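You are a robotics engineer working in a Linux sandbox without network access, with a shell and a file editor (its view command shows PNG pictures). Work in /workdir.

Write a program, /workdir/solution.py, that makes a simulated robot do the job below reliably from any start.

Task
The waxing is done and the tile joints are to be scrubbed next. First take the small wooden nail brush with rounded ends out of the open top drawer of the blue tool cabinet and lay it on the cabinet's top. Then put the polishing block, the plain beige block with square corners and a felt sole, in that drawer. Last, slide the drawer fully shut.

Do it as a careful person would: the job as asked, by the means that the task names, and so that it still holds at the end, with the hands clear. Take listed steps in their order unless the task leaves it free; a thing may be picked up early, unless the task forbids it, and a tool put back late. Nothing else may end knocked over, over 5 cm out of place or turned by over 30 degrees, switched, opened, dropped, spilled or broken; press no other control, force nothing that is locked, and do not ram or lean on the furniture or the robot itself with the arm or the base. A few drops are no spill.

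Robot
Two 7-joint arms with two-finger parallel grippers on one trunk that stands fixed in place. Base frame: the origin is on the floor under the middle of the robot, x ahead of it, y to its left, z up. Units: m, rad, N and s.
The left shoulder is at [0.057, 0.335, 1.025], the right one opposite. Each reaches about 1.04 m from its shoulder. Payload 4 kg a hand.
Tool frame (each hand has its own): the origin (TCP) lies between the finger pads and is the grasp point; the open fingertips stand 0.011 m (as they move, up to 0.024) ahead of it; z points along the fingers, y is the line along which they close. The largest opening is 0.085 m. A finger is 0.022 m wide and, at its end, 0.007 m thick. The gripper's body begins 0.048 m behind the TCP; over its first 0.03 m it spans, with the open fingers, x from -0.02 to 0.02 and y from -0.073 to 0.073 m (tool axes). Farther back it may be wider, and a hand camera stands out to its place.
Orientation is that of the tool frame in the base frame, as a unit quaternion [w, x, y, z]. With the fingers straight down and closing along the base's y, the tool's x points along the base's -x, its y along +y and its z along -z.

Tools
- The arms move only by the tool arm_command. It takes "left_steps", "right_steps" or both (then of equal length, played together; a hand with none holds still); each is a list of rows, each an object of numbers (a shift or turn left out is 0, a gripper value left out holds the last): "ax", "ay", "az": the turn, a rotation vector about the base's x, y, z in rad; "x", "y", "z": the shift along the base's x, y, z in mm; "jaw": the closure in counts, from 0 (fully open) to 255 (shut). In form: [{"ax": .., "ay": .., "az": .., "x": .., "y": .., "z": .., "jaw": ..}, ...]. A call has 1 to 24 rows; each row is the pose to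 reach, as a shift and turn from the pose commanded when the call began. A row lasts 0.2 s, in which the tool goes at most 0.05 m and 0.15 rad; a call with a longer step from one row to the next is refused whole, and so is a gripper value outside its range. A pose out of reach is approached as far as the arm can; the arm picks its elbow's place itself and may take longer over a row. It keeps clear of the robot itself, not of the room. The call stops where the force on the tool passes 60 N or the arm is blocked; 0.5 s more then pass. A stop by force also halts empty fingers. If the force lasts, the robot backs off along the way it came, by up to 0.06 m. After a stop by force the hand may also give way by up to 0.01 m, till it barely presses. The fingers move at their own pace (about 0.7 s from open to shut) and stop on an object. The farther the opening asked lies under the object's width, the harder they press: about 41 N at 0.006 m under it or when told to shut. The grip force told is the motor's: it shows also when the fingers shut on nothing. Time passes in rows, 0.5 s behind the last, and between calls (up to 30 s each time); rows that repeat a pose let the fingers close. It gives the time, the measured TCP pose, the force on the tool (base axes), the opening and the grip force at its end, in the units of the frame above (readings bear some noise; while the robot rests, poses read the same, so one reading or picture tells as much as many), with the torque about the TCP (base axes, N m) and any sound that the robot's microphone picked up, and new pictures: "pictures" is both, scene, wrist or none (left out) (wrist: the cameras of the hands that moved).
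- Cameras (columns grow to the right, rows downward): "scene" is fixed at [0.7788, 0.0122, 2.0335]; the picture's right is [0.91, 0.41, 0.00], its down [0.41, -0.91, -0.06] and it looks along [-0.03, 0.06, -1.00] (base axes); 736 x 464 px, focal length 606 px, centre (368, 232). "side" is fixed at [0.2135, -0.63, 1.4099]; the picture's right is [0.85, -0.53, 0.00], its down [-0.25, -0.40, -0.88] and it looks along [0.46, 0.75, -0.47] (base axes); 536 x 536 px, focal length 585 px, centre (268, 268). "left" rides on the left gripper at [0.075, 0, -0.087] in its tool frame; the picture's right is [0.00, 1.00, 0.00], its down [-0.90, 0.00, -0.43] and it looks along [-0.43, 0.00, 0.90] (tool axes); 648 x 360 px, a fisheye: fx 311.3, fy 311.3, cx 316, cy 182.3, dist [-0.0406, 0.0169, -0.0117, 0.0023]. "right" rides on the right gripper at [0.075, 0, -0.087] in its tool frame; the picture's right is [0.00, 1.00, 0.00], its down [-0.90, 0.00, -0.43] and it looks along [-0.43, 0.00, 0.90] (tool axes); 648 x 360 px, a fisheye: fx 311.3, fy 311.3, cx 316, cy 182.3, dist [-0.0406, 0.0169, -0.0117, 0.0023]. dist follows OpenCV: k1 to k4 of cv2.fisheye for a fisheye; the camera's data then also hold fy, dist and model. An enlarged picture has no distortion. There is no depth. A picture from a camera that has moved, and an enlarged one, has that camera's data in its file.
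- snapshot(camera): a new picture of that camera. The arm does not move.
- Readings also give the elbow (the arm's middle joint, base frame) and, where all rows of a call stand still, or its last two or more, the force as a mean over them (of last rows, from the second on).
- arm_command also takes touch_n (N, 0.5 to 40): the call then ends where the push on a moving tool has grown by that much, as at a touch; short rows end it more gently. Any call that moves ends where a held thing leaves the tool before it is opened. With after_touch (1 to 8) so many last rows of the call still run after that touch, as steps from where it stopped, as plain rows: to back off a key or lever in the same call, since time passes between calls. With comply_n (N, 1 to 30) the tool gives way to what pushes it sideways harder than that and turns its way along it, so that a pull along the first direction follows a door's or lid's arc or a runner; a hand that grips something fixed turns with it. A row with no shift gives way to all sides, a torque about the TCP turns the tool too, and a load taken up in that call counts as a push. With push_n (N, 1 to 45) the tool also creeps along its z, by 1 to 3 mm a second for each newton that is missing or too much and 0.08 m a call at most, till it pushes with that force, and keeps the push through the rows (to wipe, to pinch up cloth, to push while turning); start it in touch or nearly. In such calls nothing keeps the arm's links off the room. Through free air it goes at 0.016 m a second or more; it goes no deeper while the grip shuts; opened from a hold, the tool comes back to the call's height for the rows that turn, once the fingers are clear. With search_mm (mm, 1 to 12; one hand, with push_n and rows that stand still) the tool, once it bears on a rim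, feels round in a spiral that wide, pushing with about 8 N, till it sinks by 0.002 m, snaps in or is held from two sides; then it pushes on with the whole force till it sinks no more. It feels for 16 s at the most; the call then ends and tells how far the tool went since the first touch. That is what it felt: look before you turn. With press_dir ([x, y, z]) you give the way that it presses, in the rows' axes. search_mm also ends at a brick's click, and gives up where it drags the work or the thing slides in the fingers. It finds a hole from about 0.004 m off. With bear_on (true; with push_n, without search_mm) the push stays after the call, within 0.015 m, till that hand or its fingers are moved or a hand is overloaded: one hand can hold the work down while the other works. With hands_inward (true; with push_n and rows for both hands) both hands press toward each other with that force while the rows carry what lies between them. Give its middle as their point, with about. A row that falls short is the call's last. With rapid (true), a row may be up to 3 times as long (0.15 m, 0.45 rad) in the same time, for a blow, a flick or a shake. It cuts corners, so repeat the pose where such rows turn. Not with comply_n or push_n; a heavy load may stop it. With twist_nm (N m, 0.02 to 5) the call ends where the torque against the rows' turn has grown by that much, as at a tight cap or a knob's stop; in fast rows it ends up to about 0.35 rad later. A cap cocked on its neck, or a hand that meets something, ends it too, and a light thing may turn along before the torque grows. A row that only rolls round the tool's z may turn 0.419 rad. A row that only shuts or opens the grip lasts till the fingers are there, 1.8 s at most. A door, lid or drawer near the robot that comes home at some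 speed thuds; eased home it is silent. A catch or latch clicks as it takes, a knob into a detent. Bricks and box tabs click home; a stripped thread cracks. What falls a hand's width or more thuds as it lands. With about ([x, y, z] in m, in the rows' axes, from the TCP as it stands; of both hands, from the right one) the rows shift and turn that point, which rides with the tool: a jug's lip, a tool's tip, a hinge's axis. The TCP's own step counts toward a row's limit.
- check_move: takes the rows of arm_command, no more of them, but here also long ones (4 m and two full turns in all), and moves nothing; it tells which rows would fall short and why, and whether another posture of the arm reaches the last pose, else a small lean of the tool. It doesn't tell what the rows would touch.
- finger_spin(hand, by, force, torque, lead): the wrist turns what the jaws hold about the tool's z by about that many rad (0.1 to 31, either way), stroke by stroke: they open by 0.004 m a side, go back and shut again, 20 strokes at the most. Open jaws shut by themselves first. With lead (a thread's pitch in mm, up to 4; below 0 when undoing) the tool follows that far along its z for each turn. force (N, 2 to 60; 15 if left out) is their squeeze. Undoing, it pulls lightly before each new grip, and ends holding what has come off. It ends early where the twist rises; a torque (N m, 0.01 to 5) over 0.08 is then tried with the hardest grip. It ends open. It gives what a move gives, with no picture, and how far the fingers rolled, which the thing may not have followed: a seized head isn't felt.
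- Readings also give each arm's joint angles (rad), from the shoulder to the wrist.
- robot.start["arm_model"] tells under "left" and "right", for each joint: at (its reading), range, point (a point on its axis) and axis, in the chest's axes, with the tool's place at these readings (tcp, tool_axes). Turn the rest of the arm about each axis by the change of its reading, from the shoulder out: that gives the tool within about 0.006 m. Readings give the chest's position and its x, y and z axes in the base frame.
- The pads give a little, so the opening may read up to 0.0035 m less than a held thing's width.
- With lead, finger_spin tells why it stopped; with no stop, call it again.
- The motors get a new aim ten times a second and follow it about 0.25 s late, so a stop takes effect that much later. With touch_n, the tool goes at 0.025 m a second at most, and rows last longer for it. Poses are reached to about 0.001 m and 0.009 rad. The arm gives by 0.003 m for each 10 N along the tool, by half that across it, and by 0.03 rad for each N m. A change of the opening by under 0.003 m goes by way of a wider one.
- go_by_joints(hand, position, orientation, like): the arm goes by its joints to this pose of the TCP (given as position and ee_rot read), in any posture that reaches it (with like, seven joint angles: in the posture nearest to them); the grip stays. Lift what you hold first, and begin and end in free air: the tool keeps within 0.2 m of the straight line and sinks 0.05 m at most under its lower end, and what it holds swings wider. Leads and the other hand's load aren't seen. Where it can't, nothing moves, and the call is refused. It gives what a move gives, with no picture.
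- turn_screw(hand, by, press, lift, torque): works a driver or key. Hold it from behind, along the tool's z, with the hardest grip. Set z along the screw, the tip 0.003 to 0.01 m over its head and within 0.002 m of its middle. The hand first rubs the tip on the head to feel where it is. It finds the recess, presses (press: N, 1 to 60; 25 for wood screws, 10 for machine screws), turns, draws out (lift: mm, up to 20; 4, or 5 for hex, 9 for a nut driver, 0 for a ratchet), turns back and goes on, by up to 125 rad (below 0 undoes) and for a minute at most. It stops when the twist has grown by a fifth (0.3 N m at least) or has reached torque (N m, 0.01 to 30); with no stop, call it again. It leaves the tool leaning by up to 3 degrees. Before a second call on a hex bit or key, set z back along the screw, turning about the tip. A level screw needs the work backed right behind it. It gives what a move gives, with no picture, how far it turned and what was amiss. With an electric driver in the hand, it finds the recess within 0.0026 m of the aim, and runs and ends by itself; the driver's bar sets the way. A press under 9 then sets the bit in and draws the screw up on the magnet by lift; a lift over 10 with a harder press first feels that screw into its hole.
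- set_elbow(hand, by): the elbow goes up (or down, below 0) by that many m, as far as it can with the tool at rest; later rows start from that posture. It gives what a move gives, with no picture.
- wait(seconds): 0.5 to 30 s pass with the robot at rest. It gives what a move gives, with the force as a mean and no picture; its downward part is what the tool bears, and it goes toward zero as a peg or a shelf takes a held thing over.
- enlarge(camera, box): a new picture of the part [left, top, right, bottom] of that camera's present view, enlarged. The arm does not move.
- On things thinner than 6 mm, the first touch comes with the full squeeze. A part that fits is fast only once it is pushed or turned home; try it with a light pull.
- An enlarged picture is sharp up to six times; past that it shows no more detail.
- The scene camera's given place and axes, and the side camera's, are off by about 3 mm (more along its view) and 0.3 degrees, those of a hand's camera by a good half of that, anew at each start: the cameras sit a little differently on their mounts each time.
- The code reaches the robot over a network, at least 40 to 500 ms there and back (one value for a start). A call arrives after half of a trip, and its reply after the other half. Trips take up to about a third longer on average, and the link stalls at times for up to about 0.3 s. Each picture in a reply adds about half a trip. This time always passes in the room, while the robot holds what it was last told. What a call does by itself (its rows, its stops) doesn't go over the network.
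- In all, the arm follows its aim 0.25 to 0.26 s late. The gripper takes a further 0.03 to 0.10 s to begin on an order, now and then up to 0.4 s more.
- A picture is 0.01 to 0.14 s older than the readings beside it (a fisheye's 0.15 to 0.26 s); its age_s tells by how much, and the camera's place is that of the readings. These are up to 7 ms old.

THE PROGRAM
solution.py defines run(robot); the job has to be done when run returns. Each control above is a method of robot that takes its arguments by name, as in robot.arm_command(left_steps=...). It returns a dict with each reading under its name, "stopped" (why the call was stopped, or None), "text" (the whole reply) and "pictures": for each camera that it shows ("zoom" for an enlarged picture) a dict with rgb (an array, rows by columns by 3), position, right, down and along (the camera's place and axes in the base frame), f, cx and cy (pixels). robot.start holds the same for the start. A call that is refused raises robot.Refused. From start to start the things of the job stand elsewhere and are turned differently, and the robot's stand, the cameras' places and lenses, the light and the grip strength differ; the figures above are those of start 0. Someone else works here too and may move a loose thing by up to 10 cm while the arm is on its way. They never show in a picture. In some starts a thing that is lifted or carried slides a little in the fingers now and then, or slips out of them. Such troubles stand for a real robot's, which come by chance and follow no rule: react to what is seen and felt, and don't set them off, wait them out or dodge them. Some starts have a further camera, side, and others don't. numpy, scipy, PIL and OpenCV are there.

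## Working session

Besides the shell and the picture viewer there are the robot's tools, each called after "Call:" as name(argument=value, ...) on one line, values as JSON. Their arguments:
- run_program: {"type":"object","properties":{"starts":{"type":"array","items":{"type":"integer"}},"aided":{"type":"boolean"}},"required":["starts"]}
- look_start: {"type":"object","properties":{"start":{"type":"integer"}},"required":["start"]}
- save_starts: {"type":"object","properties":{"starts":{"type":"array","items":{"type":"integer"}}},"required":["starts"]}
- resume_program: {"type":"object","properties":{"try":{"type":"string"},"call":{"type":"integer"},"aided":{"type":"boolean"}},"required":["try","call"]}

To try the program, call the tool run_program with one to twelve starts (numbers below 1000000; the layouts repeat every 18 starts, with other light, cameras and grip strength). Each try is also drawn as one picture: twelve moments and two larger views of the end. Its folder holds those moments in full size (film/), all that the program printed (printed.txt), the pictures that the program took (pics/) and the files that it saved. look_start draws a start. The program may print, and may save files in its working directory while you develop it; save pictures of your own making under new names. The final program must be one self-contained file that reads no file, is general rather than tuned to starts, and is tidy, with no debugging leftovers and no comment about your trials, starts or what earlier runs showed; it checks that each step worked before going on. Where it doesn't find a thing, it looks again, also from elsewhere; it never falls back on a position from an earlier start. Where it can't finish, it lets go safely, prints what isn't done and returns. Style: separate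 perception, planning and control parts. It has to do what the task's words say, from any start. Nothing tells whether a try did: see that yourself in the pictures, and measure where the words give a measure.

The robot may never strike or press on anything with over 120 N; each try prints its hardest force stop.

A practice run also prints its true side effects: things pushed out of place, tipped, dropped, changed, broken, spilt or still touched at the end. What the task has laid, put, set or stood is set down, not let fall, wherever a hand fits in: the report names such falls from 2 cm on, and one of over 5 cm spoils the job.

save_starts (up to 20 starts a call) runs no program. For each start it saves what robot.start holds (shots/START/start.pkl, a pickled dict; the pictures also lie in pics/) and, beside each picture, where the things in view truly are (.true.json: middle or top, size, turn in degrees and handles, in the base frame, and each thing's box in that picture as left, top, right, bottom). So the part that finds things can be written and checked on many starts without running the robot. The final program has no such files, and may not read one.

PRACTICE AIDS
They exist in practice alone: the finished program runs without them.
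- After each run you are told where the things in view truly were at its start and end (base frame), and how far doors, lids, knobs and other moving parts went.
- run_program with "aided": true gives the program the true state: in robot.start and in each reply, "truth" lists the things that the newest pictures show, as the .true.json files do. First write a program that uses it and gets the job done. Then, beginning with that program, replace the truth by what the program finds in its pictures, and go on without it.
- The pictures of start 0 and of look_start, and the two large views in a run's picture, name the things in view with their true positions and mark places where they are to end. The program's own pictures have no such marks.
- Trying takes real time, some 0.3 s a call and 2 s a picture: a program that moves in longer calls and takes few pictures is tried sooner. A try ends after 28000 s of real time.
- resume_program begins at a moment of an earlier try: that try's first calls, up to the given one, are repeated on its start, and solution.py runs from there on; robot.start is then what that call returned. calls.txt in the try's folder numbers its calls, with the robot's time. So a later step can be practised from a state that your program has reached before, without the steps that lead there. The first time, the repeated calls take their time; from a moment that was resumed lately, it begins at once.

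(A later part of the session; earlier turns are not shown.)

```bash
cd /workdir; cat dev/parts/4_planning.py | head -330
```

```text
# ======================================================================================
# Planning
# ======================================================================================

SUPPORTS = ("mat", "floor")
SWIVELS = np.array([0.0, -0.35, 0.35, -0.7, 0.7, -1.05, 1.05])
TIP_GAP = 0.0045
LIFT = 0.036
SHOVE = 0.018
UP = np.array([0, 0, 1, 0, 0, 0])


def clearance(centres, radii, boxes, enough=0.08):
    """The least gap between each set of balls (n, m, 3) and the boxes.

    Heights are known better than places, so a gap to the mat or the drawer's floor counts fourfold.
    """
    room = np.full(len(centres), enough)
    middle = centres.mean(1)
    spread = (np.linalg.norm(centres - middle[:, None], axis=2) + radii).max(1)
    for box in boxes:
        close = box.distance(middle) - spread - box.margin < enough
        if close.any():
            gap = (box.distance(centres[close]) - radii).min(1) - box.margin
            room[close] = np.minimum(room[close], gap * (4 if box.name in SUPPORTS else 1))
    return room


def tool_clearance(balls, poses, boxes):
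    """The least gap between the boxes and balls that ride on the tool, for poses (..., 6)."""
    flat = np.reshape(poses, (-1, 6))
    return clearance(placed(balls, flat[:, :3], tool_axes(flat)), balls[:, 3], boxes).reshape(np.shape(poses)[:-1])


def crowding(room, least, ample):
    """A cost that grows from 0 with ample room to 1 with the least, and is endless below that."""
    return np.where(room < least, np.inf, ramp(room, ample, least) ** 2)


def clear_of_trunk(cabinet):
    """Whether the drawer's front keeps its distance from the robot's stand."""
    front = cabinet.to_base(lattice([PULL_U - cabinet.out], np.linspace(-PANEL_V, PANEL_V, 30), [0.89]))
    return clearance(front[None], np.zeros(len(front)), TRUNK)[0] > 0.015


def along_path(corners, step=0.015, turn=0.08):
    """Poses along the straight legs between the corners, a step or a turn apart at most."""
    poses = [np.asarray(corners[0], float)]
    for start, end in zip(corners[:-1], corners[1:]):
        change = np.asarray(end) - start
        count = int(np.ceil(max(np.linalg.norm(change[:3]) / step, np.linalg.norm(change[3:]) / turn, 1e-6)))
        poses += list(np.linspace(start, end, count + 1)[1:])
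    return np.array(poses)


@dataclass(frozen=True)
class Hold:
    """How a thing sits in the fingers.

    With the tool at this tilt it has this rest, and its middle is so far ahead of the TCP and below it.
    """
    rest: Rest
    tilt: float
    ahead: float
    below: float
    opening: float

    @property
    def name(self):
        return self.rest.name

    @property
    def width(self):
        return self.rest.size[1]

    @property
    def lift(self):
        """The shift that takes the open fingers up from round the thing."""
        return max(LIFT, self.rest.size[2] / 2 - self.below + 0.031) * UP

    def balls(self):
        half = np.array(self.rest.size) / 2 - 0.004
        points = lattice(np.linspace(-1, 1, 5), (-1, 0, 1), (-1, 1)) * half + [self.ahead, 0, -self.below]
        return np.column_stack([points @ tool_axes([0, 0, 0, 0, self.tilt, 0]), np.full(len(points), 0.004)])

    def hand(self):
        """The balls of the hand, both open and closed on the thing."""
        return np.unique(np.vstack([hand_balls(self.opening), hand_balls(self.width)]), axis=0)

    def poses(self, feet, yaws):
        """The tool's poses with the thing standing at these places."""
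        points = feet - self.ahead * unit(yaws) + [0, 0, self.rest.size[2] / 2 + self.below]
        return np.column_stack([points, yaws, np.full(len(yaws), self.tilt), np.zeros(len(yaws))])

    def thing(self, pose, z):
        """The thing as it lies when the tool has set it down at this pose."""
        x, y, _ = pose[:3] + self.ahead * unit(pose[3])
        return Thing(self.rest, x, y, z, pose[3])


@dataclass(frozen=True)
class Motion:
    """A hand's way through the corners of a path, and the posture that it starts in."""
    hand: str
    posture: np.ndarray
    path: np.ndarray
    cost: float


@dataclass(frozen=True)
class Pick:
    """The way in to a thing, ending in the grasp, and the way on to where it is set down."""
    thing: Thing
    hold: Hold
    approach: Motion
    carry: np.ndarray
    cost: float


@dataclass(frozen=True)
class Grasps:
    """Many ways to take a thing and set it down in one rest.

    For each the tool's pose in the grasp and just over it, the hold's figures, and a cost.
    """
    rest: Rest
    poses: np.ndarray
    nears: np.ndarray
    figures: np.ndarray
    cost: np.ndarray


def lowest(opening, axes):
    """The height over the TCP of the hand's lowest point on each finger's side, for tool axes (n, 3, 3)."""
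    balls = hand_balls(opening)
    heights = placed(balls, np.zeros(3), axes)[..., 2] - balls[:, 3]
    return np.stack([heights[:, side * balls[:, 1] >= 0].min(1) for side in (-1, 1)])


def grasps_across(thing, boxes):
    """Ways to take a thing across its width, with the tool headed about along it.

    The jaws may be somewhat askew or rolled, as they turn the thing square when they close.
    """
    length, width, height = thing.rest.size
    skew, tilt, roll, shift, extra = lattice(
        np.radians([0, -10, 10, -20, 20, -30, 30]), np.radians(np.arange(-52.5, 61, 7.5)),
        np.radians([0, -9, 9, -18, 18]), np.array([0, 0.14, 0.26]) * length, (0, height / 3)).T
    axis, turns = unit(thing.yaw), np.column_stack([thing.yaw + skew, tilt, roll])
    axes = tool_axes(np.column_stack([np.zeros((len(tilt), 3)), turns]))
    tips, found = lowest(width, axes), []
    for opening in np.minimum(OPEN, width + np.array([0.016, 0.025, 0.035])):
        rise = TIP_GAP + extra - np.minimum(tips, lowest(opening, axes)).min(0)
        overlap = height - rise - tips.max(0)
        ahead, below = 0.008 * np.sin(tilt) + np.where(tilt < 0, -shift, shift), (rise - height / 2) / np.cos(roll)
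        beside = (below * np.sin(roll))[:, None] * unit(turns[:, 0] + np.pi / 2)
        grasp = np.column_stack([thing.foot - ahead[:, None] * axis - beside + rise[:, None] * UP[:3], turns])
        cost = (0.5 * (skew / 0.52) ** 2 + 1.2 * (roll / 0.31) ** 2 + 0.6 * (shift / 0.024) ** 2
                + 0.4 * ramp(np.abs(tilt), 0.4, 1.05) ** 2 + 0.1 * (tilt < 0) + crowding(overlap, 0.008, 0.026)
                + crowding(tool_clearance(hand_balls(opening), grasp, [thing.box()]), 0.004, 0.012))
        keep = np.flatnonzero(np.isfinite(cost))
        both = np.unique(np.vstack([hand_balls(opening), hand_balls(width)]), axis=0)
        room = tool_clearance(both, grasp[keep], boxes)
        keep, room = keep[room > 0.003], room[room > 0.003]
        for slant in (0, 1):
            lift = np.maximum(LIFT, height + 0.002 - extra[keep]) + 0.01 * np.abs(roll[keep])
            near = grasp[keep] + lift[:, None] * UP
            near[:, :3] -= slant * np.clip(LIFT * np.tan(tilt[keep]), -0.02, 0.02)[:, None] * axis
            least = np.minimum(room, tool_clearance(both, np.stack([near, (near + grasp[keep]) / 2]), boxes).min(0))
            found.append((grasp[keep], near, np.column_stack([tilt, ahead, below, np.full(len(tilt), opening)])[keep],
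                          cost[keep] + 2 * crowding(least, 0.003, 0.016)))
    return Grasps(thing.rest, *(np.concatenate(part) for part in zip(*found)))


def tipping(grasps, sign):
    """The same grasps for setting the thing down with the tool tilted a quarter turn up or down."""
    rest, (tilt, ahead, below, opening) = grasps.rest.rotated("y", -90 * sign), grasps.figures.T
    tilt, ahead, below = tilt + sign * np.pi / 2, sign * below, -sign * ahead
    axes = tool_axes(tilt[:, None] * [0, 0, 0, 0, 1, 0])
    gap = rest.size[2] / 2 + below + np.minimum(lowest(rest.size[1], axes), lowest(OPEN, axes)).min(0)
    cost = crowding(gap, 0.002, 0.005) + crowding(-np.abs(tilt), -1.06, -0.6) + 0.6 * (ahead / 0.024) ** 2
    return replace(grasps, rest=rest, figures=np.column_stack([tilt, ahead, below, opening]), cost=grasps.cost + cost)


def grasp_options(thing, boxes, righting):
    """The grasps from each end of a thing; for righting it, those that tip it toward upright."""
    faced = [replace(thing, rest=thing.rest.rotated("z", -end), yaw=thing.yaw + np.radians(end))
             for end in (0, 90, 180, 270)]
    options = [grasps_across(each, boxes) for each in faced if each.rest.size[1] < OPEN - 0.02]
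    if righting:
        options = [tipping(each, sign) for each in options for sign in (-1, 1) if len(each.cost)]
        options = [each for each in options if each.rest.tips_needed < thing.rest.tips_needed]
    return options


def shoves(thing, boxes):
    """Level pushes on a thing's edge that leave it clear of the boxes.

    For each the point that is pushed, the direction, and the thing after each further SHOVE.
    """
    length, width, height = thing.rest.size
    edges = [((share * length, side * width / 2, 0), -side * np.pi / 2)
             for side in (-1, 1) for share in (-0.36, 0, 0.36)]
    edges += [((length / 2, 0, 0), np.pi), ((-length / 2, 0, 0), 0.0)]
    body = lattice(np.linspace(-0.5, 0.5, 7), (-0.5, 0, 0.5), (0.3, 0.9)) * [length - 0.003, width - 0.003, height]
    boxes = [box for box in boxes if box.name not in SUPPORTS]

    def room(foot, yaw):
        return clearance((foot + turned(body, yaw))[None], np.zeros(len(body)), boxes)[0]

    least = min(0.004, room(thing.foot, thing.yaw) - 0.002)
    for (point, inward), slant in itertools.product(edges, (0, -0.55, 0.55)):
        heading, foot, yaw, results = thing.yaw + inward + slant, thing.foot, thing.yaw, []
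        step = unit(heading) * SHOVE / 4
        for count in range(1, 13):
            lever = turned(point, yaw)
            spin = np.cross(lever, step)[2] / (lever @ lever + 0.07 * (length ** 2 + width ** 2))
            foot, yaw = foot + step - np.cross([0, 0, spin], lever), yaw + spin
            if room(foot, yaw) < least or abs(wrap(heading - yaw - inward)) > 0.9:
                break
            if count % 4 == 0:
                results.append(replace(thing, x=foot[0], y=foot[1], yaw=yaw))
        if results:
            yield thing.foot + turned(point, thing.yaw), heading, results


class Planner:
    """Finds motions of one arm while the other stands still, shunning those that have failed."""

    def __init__(self, hand, arms, joints, scene, failed=()):
        self.hand, self.arm, self.joints, self.scene = hand, arms[hand], np.array(joints[hand]), scene
        other, = (name for name in HANDS if name != hand)
        self.robot = TRUNK + [Box("arm", x, y, 0.0, (r, r), (z - r, z + r), r, 0.01)
                              for x, y, z, r in arms[other].hull(joints[other])]
        self.failed = [motion.path[-1] for motion in failed if motion.hand == hand]
        self.random = np.random.default_rng(0)
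        self.spots = {}

    # ---- postures ----

    def unwound(self, poses):
        """Poses with yaws counted from straight out of the shoulder, as the wrist can't turn through the back."""
        poses = np.array(poses, float)
        outward = self.arm.bearing(poses)
        poses[..., 3] = outward + wrap(poses[..., 3] - outward)
        return poses

    def reach_cost(self, poses):
        return crowding(ARM_REACH - self.arm.stretch(poses), 0.0, 0.04)

    def retry_cost(self, poses):
        """For poses (n, 6), a cost for each failed motion that was to end about there."""
        return sum(1.5 * (np.abs(self.unwound(poses) - end) @ [8, 8, 8, 1, 0.5, 1] < 0.5) for end in self.failed)

    def posture_cost(self, joints, boxes):
        """For postures (n, 7), how near they are to the joints' limits and how near the links are to the boxes."""
        links = self.arm.link_balls(self.arm.forward(joints)[2])
        room = np.minimum(clearance(links, self.arm.radii, boxes),
                          clearance(links[:, 4:], self.arm.radii[4:], self.robot))
        return crowding(self.arm.slack(joints), 0.06, 0.3) + crowding(room, 0.015, 0.06)

    def postures(self, poses):
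        """Postures (n, swivels, 7) for the poses; what is out of reach gives the posture of all zeros."""
        poses = np.repeat(np.reshape(poses, (-1, 6)), len(SWIVELS), 0)
        joints, miss = self.arm.solve(poses[:, :3], tool_axes(poses), np.resize(SWIVELS, len(poses)))
        return np.where(miss[:, None] < 0.001, joints, 0.0).reshape(-1, len(SWIVELS), 7)

    def follow_cost(self, starts, corners, boxes):
        """For each starting posture, the worst cost on the way through the corners."""
        poses = along_path(corners, 0.03, 0.15)
        joints, passed, miss = starts, [starts], np.zeros(len(starts))
        for position, axes in zip(poses[:, :3], tool_axes(poses)):
            joints, error = self.arm.follow(joints, position, axes, 3)
            passed.append(joints)
            miss = np.maximum(miss, error)
        jump = np.abs(np.diff(passed, axis=0)).max((0, 2))
        cost = self.posture_cost(np.concatenate(passed), boxes).reshape(len(passed), -1).max(0)
        return cost + crowding(-jump, -0.6, -0.3) + np.where(miss < 0.001, 0, np.inf)

    def motion(self, corners, boxes):
        """The best posture to start in for a way through the corners."""
        starts = self.postures(corners[0])[0]
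        cost = (self.follow_cost(starts, corners, boxes) + 0.15 * np.abs(SWIVELS)
                + 0.02 * np.abs(starts - self.joints).max(1))
        return Motion(self.hand, starts[cost.argmin()], np.array(corners), cost.min())

    # ---- through free air, by the joints ----

    def arm_clearance(self, joints):
        """The least gap between the whole arm and everything else, its own upper arm included."""
        tcp, axes, points, _ = self.arm.forward(joints)
        balls, links, radii = hand_balls(OPEN), self.arm.link_balls(points), self.arm.radii
        hand = placed(balls, tcp, axes)
        boxes = [replace(box, name="") for box in self.scene.boxes()]
        own = np.linalg.norm(hand[:, :, None] - links[:, None, :8], axis=3) - balls[:, 3:] - radii[:8]
        return np.min([clearance(hand, balls[:, 3], boxes + self.robot), clearance(links, radii, boxes),
                       clearance(links[:, 4:], radii[4:], self.robot), own.min((1, 2))], 0)

    def transit(self, goal):
        """Postures to pass on a clear way to the goal, which is the last of them, or None."""
        ends = self.arm_clearance(np.array([self.joints, goal]))
        shares = np.linspace(0, 1, 13)[:, None]
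        needed = np.minimum(0.03, np.minimum(ends[0] + 0.1 * shares, ends[1] + 0.1 * (2 - shares)) - 0.004)
        needed = np.concatenate([needed, np.minimum(0.03, ends[1] + 0.1 * (1 - shares) - 0.004)])[:, 0]
        for scatter, count in ((0.0, 1), (0.25, 60), (0.5, 120), (0.9, 200)):
            vias = (self.joints + goal) / 2 + scatter * self.random.normal(size=(count, 7))
            vias = vias[self.arm.slack(vias) > min(0.05, self.arm.slack((self.joints + goal) / 2) - 0.01)][:, None]
            ways = np.concatenate([self.joints + shares * (vias - self.joints), vias + shares * (goal - vias)], 1)
            spare = (self.arm_clearance(ways.reshape(-1, 7)).reshape(-1, len(needed)) - needed).min(1)
            length = np.linalg.norm(np.diff(ways, axis=1), axis=2).sum(1)
            if (spare >= 0).any():
                via = vias[np.where(spare >= 0, length, np.inf).argmin(), 0]
                return [via, goal] if scatter else [goal]
        return None

    def parking(self, camera):
        """Folded postures, the best first, that keep the arm off the work and out of the camera's sight of it."""
        cabinet = self.scene.cabinet
        heading, upper, rise = lattice(np.arange(-2.4, 2.41, 0.2), (-0.4, -0.05), (0.0, 0.55)).T
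        elbow, zero = np.pi / 2 - rise - upper, np.zeros(len(upper))
        joints = np.column_stack([self.arm.signs[0] * heading, upper, zero, elbow, zero,
                                  np.minimum(np.pi - upper - elbow, 1.85), zero])
        tcp, axes, points, _ = self.arm.forward(joints)
        marks = np.concatenate([points[:, 3:], tcp[:, None]], 1)
        work = cabinet.box("work", (PULL_U - cabinet.out - 0.1, BODY_U), (-BODY_V, BODY_V), (MAT_Z - 0.02, MAT_Z))
        shadows = marks + (marks - camera) * (marks[..., 2:] - MAT_Z) / (camera[2] - marks[..., 2:])
        own_side = (marks[..., 1] * np.sign(self.arm.shoulder[1])).min(1)
        cost = (3 * crowding(self.arm_clearance(joints), 0.035, 0.08) + ramp(own_side, 0.33, 0.1)
                + ramp(work.level_distance(marks).min(1), 0.25, -0.1) ** 2 * 2
                + ramp(work.level_distance(shadows).min(1), 0.08, -0.1) + ramp(-marks[..., 0].min(1), 0.0, 0.3)
```

```bash
cd /workdir; cat dev/parts/4_planning.py | tail -n +331
```

```text
                + 0.1 * np.abs(joints - self.joints)[:, :6].max(1))
        return joints[[k for k in np.argsort(cost)[:8] if np.isfinite(cost[k])]]

    def best_stroke(self, paths, extra_costs, balls, boxes):
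        """The best motion among paths of the tool that are given whole."""
        best = Motion(self.hand, self.joints, None, np.inf)
        for path, extra in zip(paths, extra_costs):
            path = np.array(path)
            path[:, 3] = self.unwound(path[0])[3]
            room = tool_clearance(balls, along_path(path), boxes + self.robot).min()
            cost = extra + crowding(room, 0.008, 0.03) + self.reach_cost(path).max()
            if cost < best.cost:
                motion = self.motion(path, self.scene.boxes())
                cost += motion.cost + crowding(self.arm_clearance(motion.posture[None])[0], 0.02, 0.05)
                if cost < best.cost:
                    best = replace(motion, cost=cost)
        return best

    # ---- looking and moving the drawer ----

    def lookout(self, u, v, z, tilt):
        """The motion to about this place over the drawer, from where the hand camera looks toward the cabinet."""
        cabinet, offsets = self.scene.cabinet, lattice((0, -0.05), (0, -0.08, 0.08), (0, 0.06), (0, -0.4, 0.4))
        paths = [[[*cabinet.to_base([u + du, v + dv, z + dz]), cabinet.yaw + turn - 1.5 * (v + dv), tilt, 0]]
                 for du, dv, dz, turn in offsets]
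        return self.best_stroke(paths, np.abs(offsets) @ [3, 3, 3, 1], hand_balls(OPEN), self.scene.boxes())

    def push(self):
        """The motion that pushes the drawer home with shut fingers: down before the pull, and along u."""
        cabinet, tip, paths, costs = self.scene.cabinet, fingertip(0.0), [], []
        for v, tilt in lattice((0, -0.08, 0.08, -0.16, 0.16, -0.23, 0.23), np.radians([25, 40, 12])):
            ahead, below = tip * np.sin(tilt) + 0.011 * np.cos(tilt), tip * np.cos(tilt) - 0.011 * np.sin(tilt)
            shut = np.array([PULL_U - ahead, v, np.mean(PULL_Z) + below - 0.002])
            points = shut - [[cabinet.out + 0.03, 0, -0.09], [cabinet.out + 0.03, 0, 0], [0, 0, 0]]
            paths.append([[*point, cabinet.yaw, tilt, 0] for point in cabinet.to_base(points)])
            costs.append(3 * abs(v) + abs(tilt - np.radians(25)))
        boxes = cabinet.body() + cabinet.neighbours() + self.scene.loose()
        return self.best_stroke(paths, costs, hand_balls(0.0), [box for box in boxes if box.z[1] > PANEL_Z])

    def pull(self, out):
        """The motion that draws the drawer this far out with shut fingers hooked behind its front."""
        cabinet, paths, costs = self.scene.cabinet, [], []
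        for v in (0, -0.08, 0.08, -0.16, 0.16, -0.23, 0.23):
            start, end, z = INSIDE_U - cabinet.out + 0.03, INSIDE_U - out + 0.011, PANEL_Z - 0.002
            points = [(start, v, z + 0.1), (start, v, z), (end, v, z)]
            paths.append([[*point, cabinet.yaw, 0, 0] for point in cabinet.to_base(points)])
            costs.append(3 * abs(v))
        return self.best_stroke(paths, costs, hand_balls(0.0),
                                cabinet.body() + cabinet.neighbours() + self.scene.loose())

    # ---- carrying and setting down ----

    def route(self, start, end, hold, boxes):
        """Two corners between two poses that carry a held thing clear of the boxes, and the cost.

        Where it can be had, there is room for the thing even if it hangs lower in the fingers than it should.
        """
        corners = np.array([start, start, end, end])
        corners[1:3, 2] = max(start[2], end[2]) + 0.016
        for corner in corners[1:3]:
            for _ in range(12):
                if self.arm.stretch(corner) > ARM_REACH - 0.012:
                    corner[:3] -= 0.005 * unit(self.arm.bearing(corner))
        shares = np.concatenate([np.linspace(0, 1, 8), 1 + np.linspace(0, 1, 18)[1:], 2 + np.linspace(0, 1, 8)[1:]])
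        blend = np.maximum(0, 1 - np.abs(shares[:, None] - np.arange(4)))
        hand, held, boxes = hold.hand(), hold.balls(), boxes + self.robot
        sagging = held + [0, 0, 0.02, 0]
        best, best_cost = corners, np.inf
        for scatter, count in ((0.0, 1), (0.03, 40), (0.03, 40), (0.015, 30)):
            tries = np.tile(best, (count, 1, 1))
            tries[:, 1:3, :3] += scatter * self.random.normal(size=(count, 2, 3))
            tries[:, 1:3, 2] = np.maximum(tries[:, 1:3, 2], [start[2], end[2]])
            poses = blend @ tries
            rooms = np.stack([tool_clearance(hand, poses, boxes), tool_clearance(held, poses, boxes) + 0.004,
                              np.maximum(tool_clearance(sagging, poses, boxes) + 0.014, 0.008),
                              0.4 * (ARM_REACH - self.arm.stretch(poses)) + 0.003]).min(0)
            tight = np.maximum(0, 0.02 - rooms) / 0.017
            cost = (tight ** 2).max(1) + (tight ** 2).mean(1) + 100 * (tight.max(1) > 1)
            cost += 0.5 * np.linalg.norm(np.diff(tries[..., :3], axis=1), axis=2).sum(1) + 2 * tries[:, 1:3, 2].max(1)
            cost -= 2 * corners[1, 2]
            if cost.min() < best_cost:
                best, best_cost, worst = tries[cost.argmin()], cost.min(), tight[cost.argmin()]
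            if worst.max() < max(0.25, worst[[0, -1]].max() + 0.02) and worst.max() <= 1:
                break
        return best[1:3], best_cost if best_cost < 100 else np.inf

    def places(self, hold, z, keep_free):
        """Poses at which the hand can set a held thing down on the top or in the drawer, and costs, the best first."""
        lying = (z, *np.round([*hold.rest.size, *hold.rest.up], 3))
        key = (lying, *np.round([hold.tilt, hold.ahead, hold.below, hold.opening], 2))
        if lying not in self.spots:
            self.spots[lying] = self.free_spots(hold.rest, z, keep_free)
        if key not in self.spots:
            feet, yaws, cost = self.spots[lying]
            poses = hold.poses(feet, yaws)
            cost = cost + self.reach_cost(poses + hold.lift)
            order = np.argsort(cost)[:min(400, np.isfinite(cost).sum())]
            room = tool_clearance(hold.hand(), poses[order], self.scene.boxes(hold.name) + self.robot)
            cost = cost[order] + 2 * crowding(room, 0.006, 0.017)
            ranks = np.argsort(cost)[:np.isfinite(cost).sum()]
            self.spots[key] = feet[order[ranks]], yaws[order[ranks]], cost[ranks]
        feet, yaws, cost = self.spots[key]
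        return hold.poses(feet, yaws), cost

    def free_spots(self, rest, z, keep_free):
        """Places and turns at which a thing has room round it, with costs."""
        cabinet = self.scene.cabinet
        near, far = (-0.195, 0.1) if z > LINTEL_Z else (INSIDE_U - cabinet.out + 0.03, -0.25)
        u, v, turn = lattice(np.arange(near, far, 0.012), np.arange(-0.3, 0.301, 0.015),
                             np.radians([0, -20, 20, -45, 45, -75, 75, -115, 115, -150, 150])).T
        feet = cabinet.to_base(np.column_stack([u, v, np.full(len(u), z)]))
        yaws = self.arm.bearing(feet) + turn
        edge = lattice(np.linspace(-0.5, 0.5, 5), (-0.5, 0.5), [0]) * rest.size
        outline = cabinet.to_local(feet[:, None] + turned(edge[None], yaws[:, None]))
        cells = tuple(np.clip(np.round((outline[..., k] - grid[0]) / CELL).astype(int), 0, len(grid) - 1)
                      for k, grid in enumerate((GRID_U, GRID_V)))
        room, kept = (room_map[cells].min(1) for room_map in self.room_maps(rest.name, z, keep_free))
        cost = 2 * crowding(room, 0.007, 0.035) + 3 * ramp(kept, 0.03, 0.0) + 0.15 * np.abs(turn)
        feet, yaws, cost = (each[np.isfinite(cost)] for each in (feet, yaws, cost))
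        if rest.tips_needed and len(cost):
            cost += self.righting_cost(rest, feet, yaws)
        return feet, yaws, cost

    def righting_cost(self, rest, feet, yaws):
        """How awkward it is to go on righting a block from these places.

        The next grasp slants in along it, or from over its wooden back if it stands on end.
        """
        headings = yaws + (np.arctan2(-rest.up[1], -rest.up[0]) if rest.tips_needed == 1 else 0.0)
        poses = np.column_stack([feet + 0.65 * rest.size[2] * UP[:3], headings, np.tile([0.8, 0.0], (len(feet), 1))])
        boxes = replace(self.scene, things={}).boxes()
        joints, miss = self.arm.solve(poses[:, :3], tool_axes(poses), np.zeros(len(poses)))
        cost = (self.posture_cost(joints, boxes) + self.reach_cost(poses) + np.where(miss < 0.001, 0, np.inf)
                + crowding(tool_clearance(hand_balls(OPEN)[::3], poses, boxes + self.robot), 0.002, 0.02))
        return np.minimum(cost, 3.0)

    def room_maps(self, name, z, keep_free):
        """On the cabinet's grid, the distance to the nearest edge or thing, and to the room to be kept free."""
        cabinet = self.scene.cabinet
        cells = cabinet.to_base(lattice(GRID_U, GRID_V, [z]).reshape(len(GRID_U), -1, 3))
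        inside = region(cabinet, z, 0.0) & ((z > LINTEL_Z) | (GRID_U[:, None] < -BODY_U + 0.01))
        room = cv2.distanceTransform(inside.astype(np.uint8), cv2.DIST_L2, 5) * CELL + 0.003 * inside
        for box in self.scene.loose(name):
            if (box.z[0] > LINTEL_Z) == (z > LINTEL_Z):
                room = np.minimum(room, box.level_distance(cells) - box.margin)
        kept = np.ones(cells.shape[:2], np.uint8)
        for *centre, radius in keep_free:
            u, v, _ = cabinet.to_local(centre)
            cv2.circle(kept, (round((v - GRID_V[0]) / CELL), round((u - GRID_U[0]) / CELL)), round(radius / CELL), 0, -1)
        return room, cv2.distanceTransform(kept, cv2.DIST_L2, 5) * CELL

    def carries(self, hold, start, z, keep_free, count):
        """A few different paths, with their costs, from the start to setting the held thing down."""
        poses, cost = self.places(hold, z, keep_free)
        cost = cost + 0.8 * np.linalg.norm(poses[:, :2] - start[:2], axis=1) + 0.1 * np.abs(poses[:, 3] - start[3])
        for _ in range(count):
            if not np.isfinite(cost).any():
                return
            place, own = poses[cost.argmin()], cost.min()
            cost = np.where(np.abs(poses - place) @ [10, 10, 0, 1, 0, 0] < 0.9, np.inf, cost)
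            above = place + hold.lift
            vias, way = self.route(start, above, hold, self.scene.boxes(hold.name))
            if np.isfinite(way):
                yield np.array([start, *vias, above, place]), own + way

    def carry(self, hold, start, z, keep_free):
        """The best motion from the present posture to setting the held thing down."""
        best = Motion(self.hand, self.joints, None, np.inf)
        for path, cost in self.carries(hold, self.unwound(start), z, keep_free, 6):
            cost += self.follow_cost(self.joints[None], path, self.scene.boxes(hold.name))[0]
            if cost < best.cost:
                best = Motion(self.hand, self.joints, path, cost)
        return best

    # ---- picking ----

    def way_out(self, pose, opening):
        """A pose in free air behind or over the given one, in a list that is empty if there is none."""
        back = np.append(-tool_axes(pose)[:, 2], np.zeros(3))
        poses = np.array([pose + a * back + b * UP for a, b in
                          ((0.05, 0.02), (0.09, 0.0), (0.02, 0.06), (0.1, 0.04), (0.16, 0.02), (0.16, 0.08), (0, 0.16))])
        boxes = [replace(box, name="") for box in self.scene.boxes()] + self.robot
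        way = tool_clearance(hand_balls(opening), np.linspace(pose, poses, 8)[1:], boxes).min(0)
        cost = (crowding(tool_clearance(hand_balls(OPEN), poses, boxes), 0.025, 0.05) + crowding(way, 0.004, 0.02)
                + 0.3 * self.reach_cost(poses) + 0.05 * np.arange(len(poses)))
        return [poses[cost.argmin()]] if np.isfinite(cost.min()) else []

    def still_clear(self, hold, path):
        """Whether a carry that was planned earlier is still free, and its place too."""
        boxes, poses = self.scene.boxes(hold.name), along_path(path)
        return (tool_clearance(hold.hand(), poses, boxes).min() > 0.001
                and tool_clearance(hold.balls(), poses, [box for box in boxes if box.name not in SUPPORTS]).min() > -0.002)

    def adjusted(self, pick, thing):
        """The pick moved along with a new measure of its thing, or None if it has to be planned anew."""
        old = pick.thing
        turn = wrap(thing.yaw - old.yaw, np.pi)
        alike = turned(thing.rest.up, thing.yaw) @ turned(old.rest.up, old.yaw) > 0.9 or thing.name == BRUSH
        if (not alike or thing.rest.size != old.rest.size
                or np.linalg.norm(thing.foot - old.foot) > 0.012 or abs(turn) > 0.14):
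            return None
        path, carry = pick.approach.path.copy(), pick.carry.copy()
        path[2:, :3] = turned(path[2:, :3] - old.foot, turn) + thing.foot
        path[2:, 3] += turn
        carry[0] = path[2]
        room = tool_clearance(pick.hold.hand(), along_path(path), self.scene.boxes(thing.name)).min()
        if room < 0.0005 or self.arm.stretch(path).max() > ARM_REACH + 0.004:
            return None
        return replace(pick, thing=thing, approach=replace(pick.approach, path=path), carry=carry)

    def pick(self, thing, options, z, keep_free, bound):
        """The best way to take a thing and set it down at the height z, or None if none costs less than the bound."""
        grasps, nears = self.unwound(options.poses), self.unwound(options.nears)
        nears[:, 3] = grasps[:, 3]
        cost = options.cost + np.maximum(self.reach_cost(grasps), self.reach_cost(nears)) + self.retry_cost(grasps)
        order = np.argsort(cost)[:(cost + 0.5 < bound).sum()]
        _, firsts = np.unique(np.round(grasps[order, 3:], 2), axis=0, return_index=True)
        order = order[np.sort(firsts)][:150]
        if not len(order):
            return None
        boxes = self.scene.boxes(thing.name)
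        holds = [Hold(options.rest, *options.figures[k]) for k in order]
        ease = self.posture_cost(self.postures(grasps[order]).reshape(-1, 7), boxes).reshape(len(order), -1).min(1)
        room = np.array([self.places(hold, z, keep_free)[1].min(initial=np.inf) if np.isfinite(each) else np.inf
                         for hold, each in zip(holds, ease)])
        least, best = cost[order] + ease + room, None
        for rank in np.argsort(least)[:30]:
            if least[rank] + 0.5 >= bound:
                break
            k, hold = order[rank], holds[rank]
            lifted = tool_clearance(hold.balls(), np.linspace(grasps[k], nears[k], 4),
                                    [box for box in boxes if box.name not in SUPPORTS])
            total = cost[k] + crowding(lifted[1:].min() - min(lifted[0], 0.0), -0.002, 0.008)
            if total + room[rank] >= bound:
                continue
            for path, way in self.carries(hold, nears[k], z, keep_free, 2):
                standoff = self.way_out(path[1], hold.opening)
                if not standoff or total + way >= bound:
                    continue
                approach = [*standoff, path[1], nears[k], grasps[k]]
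                motion = self.motion([*approach, *path], boxes)
                if total + way + motion.cost < bound:
                    bound = total + way + motion.cost
                    best = Pick(thing, hold, replace(motion, path=np.array(approach)), path, bound)
                    break
        return best

    def nudge(self, thing, point, heading, length):
        """The motion that pushes a point of a thing's edge that far with the shut fingers."""
        balls, boxes = hand_balls(0.0), self.scene.boxes(thing.name)
        turn, tilt = lattice(np.radians([0, -25, 25, -50, 50, -85, 85, -125, 125]), np.radians([0, 20, 40, 50, 60])).T
        poses = np.column_stack([np.zeros((len(turn), 3)), self.arm.bearing(point) + turn, tilt, np.zeros(len(turn))])
        axes, forward = tool_axes(poses), np.append(unit(heading), np.zeros(3))
        poses[:, :3] = point - (fingertip(0.0) - 0.003) * axes[..., 2] * [1, 1, 0]
        poses[:, 2] += 0.005 - (placed(balls, np.zeros(3), axes)[..., 2] - balls[:, 3]).min(1)
        starts = poses - np.arange(0.012, 0.031, 0.003)[:, None, None] * forward
        gaps = tool_clearance(balls, starts, [thing.box()])
        first = (gaps > 0.006).argmax(0), np.arange(len(poses))
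        start, gap = starts[first], gaps[first]
        over, end = start + (thing.rest.size[2] + 0.012) * UP, start + (gap + length)[:, None] * forward
        paths = np.stack([over, start, end], 1)
        way = np.concatenate([np.linspace(over, start, 4), np.linspace(start, end, 4)])
        cost = (2 * crowding(tool_clearance(balls, way, boxes + self.robot).min(0), 0.003, 0.016)
                + self.reach_cost(paths).max(1) + 0.3 * np.abs(turn) + np.where(gap > 0.006, 0, np.inf)
                + 3 * self.retry_cost(end))
        for k in np.argsort(cost)[:4]:
            standoff = self.way_out(over[k], 0.0) if np.isfinite(cost[k]) else []
            if standoff:
                motion = self.motion([*standoff, *paths[k]], boxes)
                if np.isfinite(motion.cost):
                    return replace(motion, cost=motion.cost + cost[k])
        return Motion(self.hand, self.joints, None, np.inf)


def rough_costs(planners, thing, righting):
    """For each hand and set of grasps, the least that a pick can cost, the cheapest first."""
    found = [((options.cost + planner.reach_cost(options.poses)).min(initial=np.inf), planner, options)
             for options in grasp_options(thing, planners[0].scene.boxes(thing.name), righting)
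             for planner in planners if len(options.cost)]
    return sorted((each for each in found if np.isfinite(each[0])), key=lambda each: each[0])


def plan_pick(planners, thing, z, righting=False, keep_free=()):
    """The best way for either hand to take a thing and set it down at the height z, or None."""
    best = None
    for _, planner, options in rough_costs(planners, thing, righting):
        best = planner.pick(thing, options, z, keep_free, best.cost if best else np.inf) or best
    return best


def plan_nudge(planners, thing, z, bound):
    """The motion of the best push after which a thing's pick costs less than the bound, or None."""
    boxes, found = planners[0].scene.boxes(thing.name), []
    for point, heading, results in shoves(thing, boxes):
        for count, result in enumerate(results, 1):
            motion = min((planner.nudge(thing, point, heading, count * SHOVE) for planner in planners),
                         key=lambda each: each.cost)
            if not np.isfinite(motion.cost):
                break
            ease = min((cost for cost, _, _ in rough_costs(planners, result, False)), default=np.inf)
            found.append((ease + 0.5 * motion.cost + 0.1 * count, motion, result))
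    best = None
    for rough, motion, result in sorted(found, key=lambda each: each[0])[:6]:
        pick = plan_pick(planners, result, z) if rough < bound else None
        if pick and pick.cost + 0.5 * motion.cost < bound:
            best, bound = motion, pick.cost + 0.5 * motion.cost
    return best


def swept_low(pick):
    """The balls of the hand and the thing that pass low over the top during a pick."""
    poses = along_path([pick.approach.path[-1], *pick.carry[:3]], 0.02)
    balls = np.vstack([pick.hold.hand(), pick.hold.balls()])
    centres = placed(balls, poses[:, :3], tool_axes(poses)).reshape(-1, 3)
    balls = np.column_stack([centres, np.resize(balls[:, 3], len(centres))])
    return balls[balls[:, 2] - balls[:, 3] < MAT_Z + 0.048]
```

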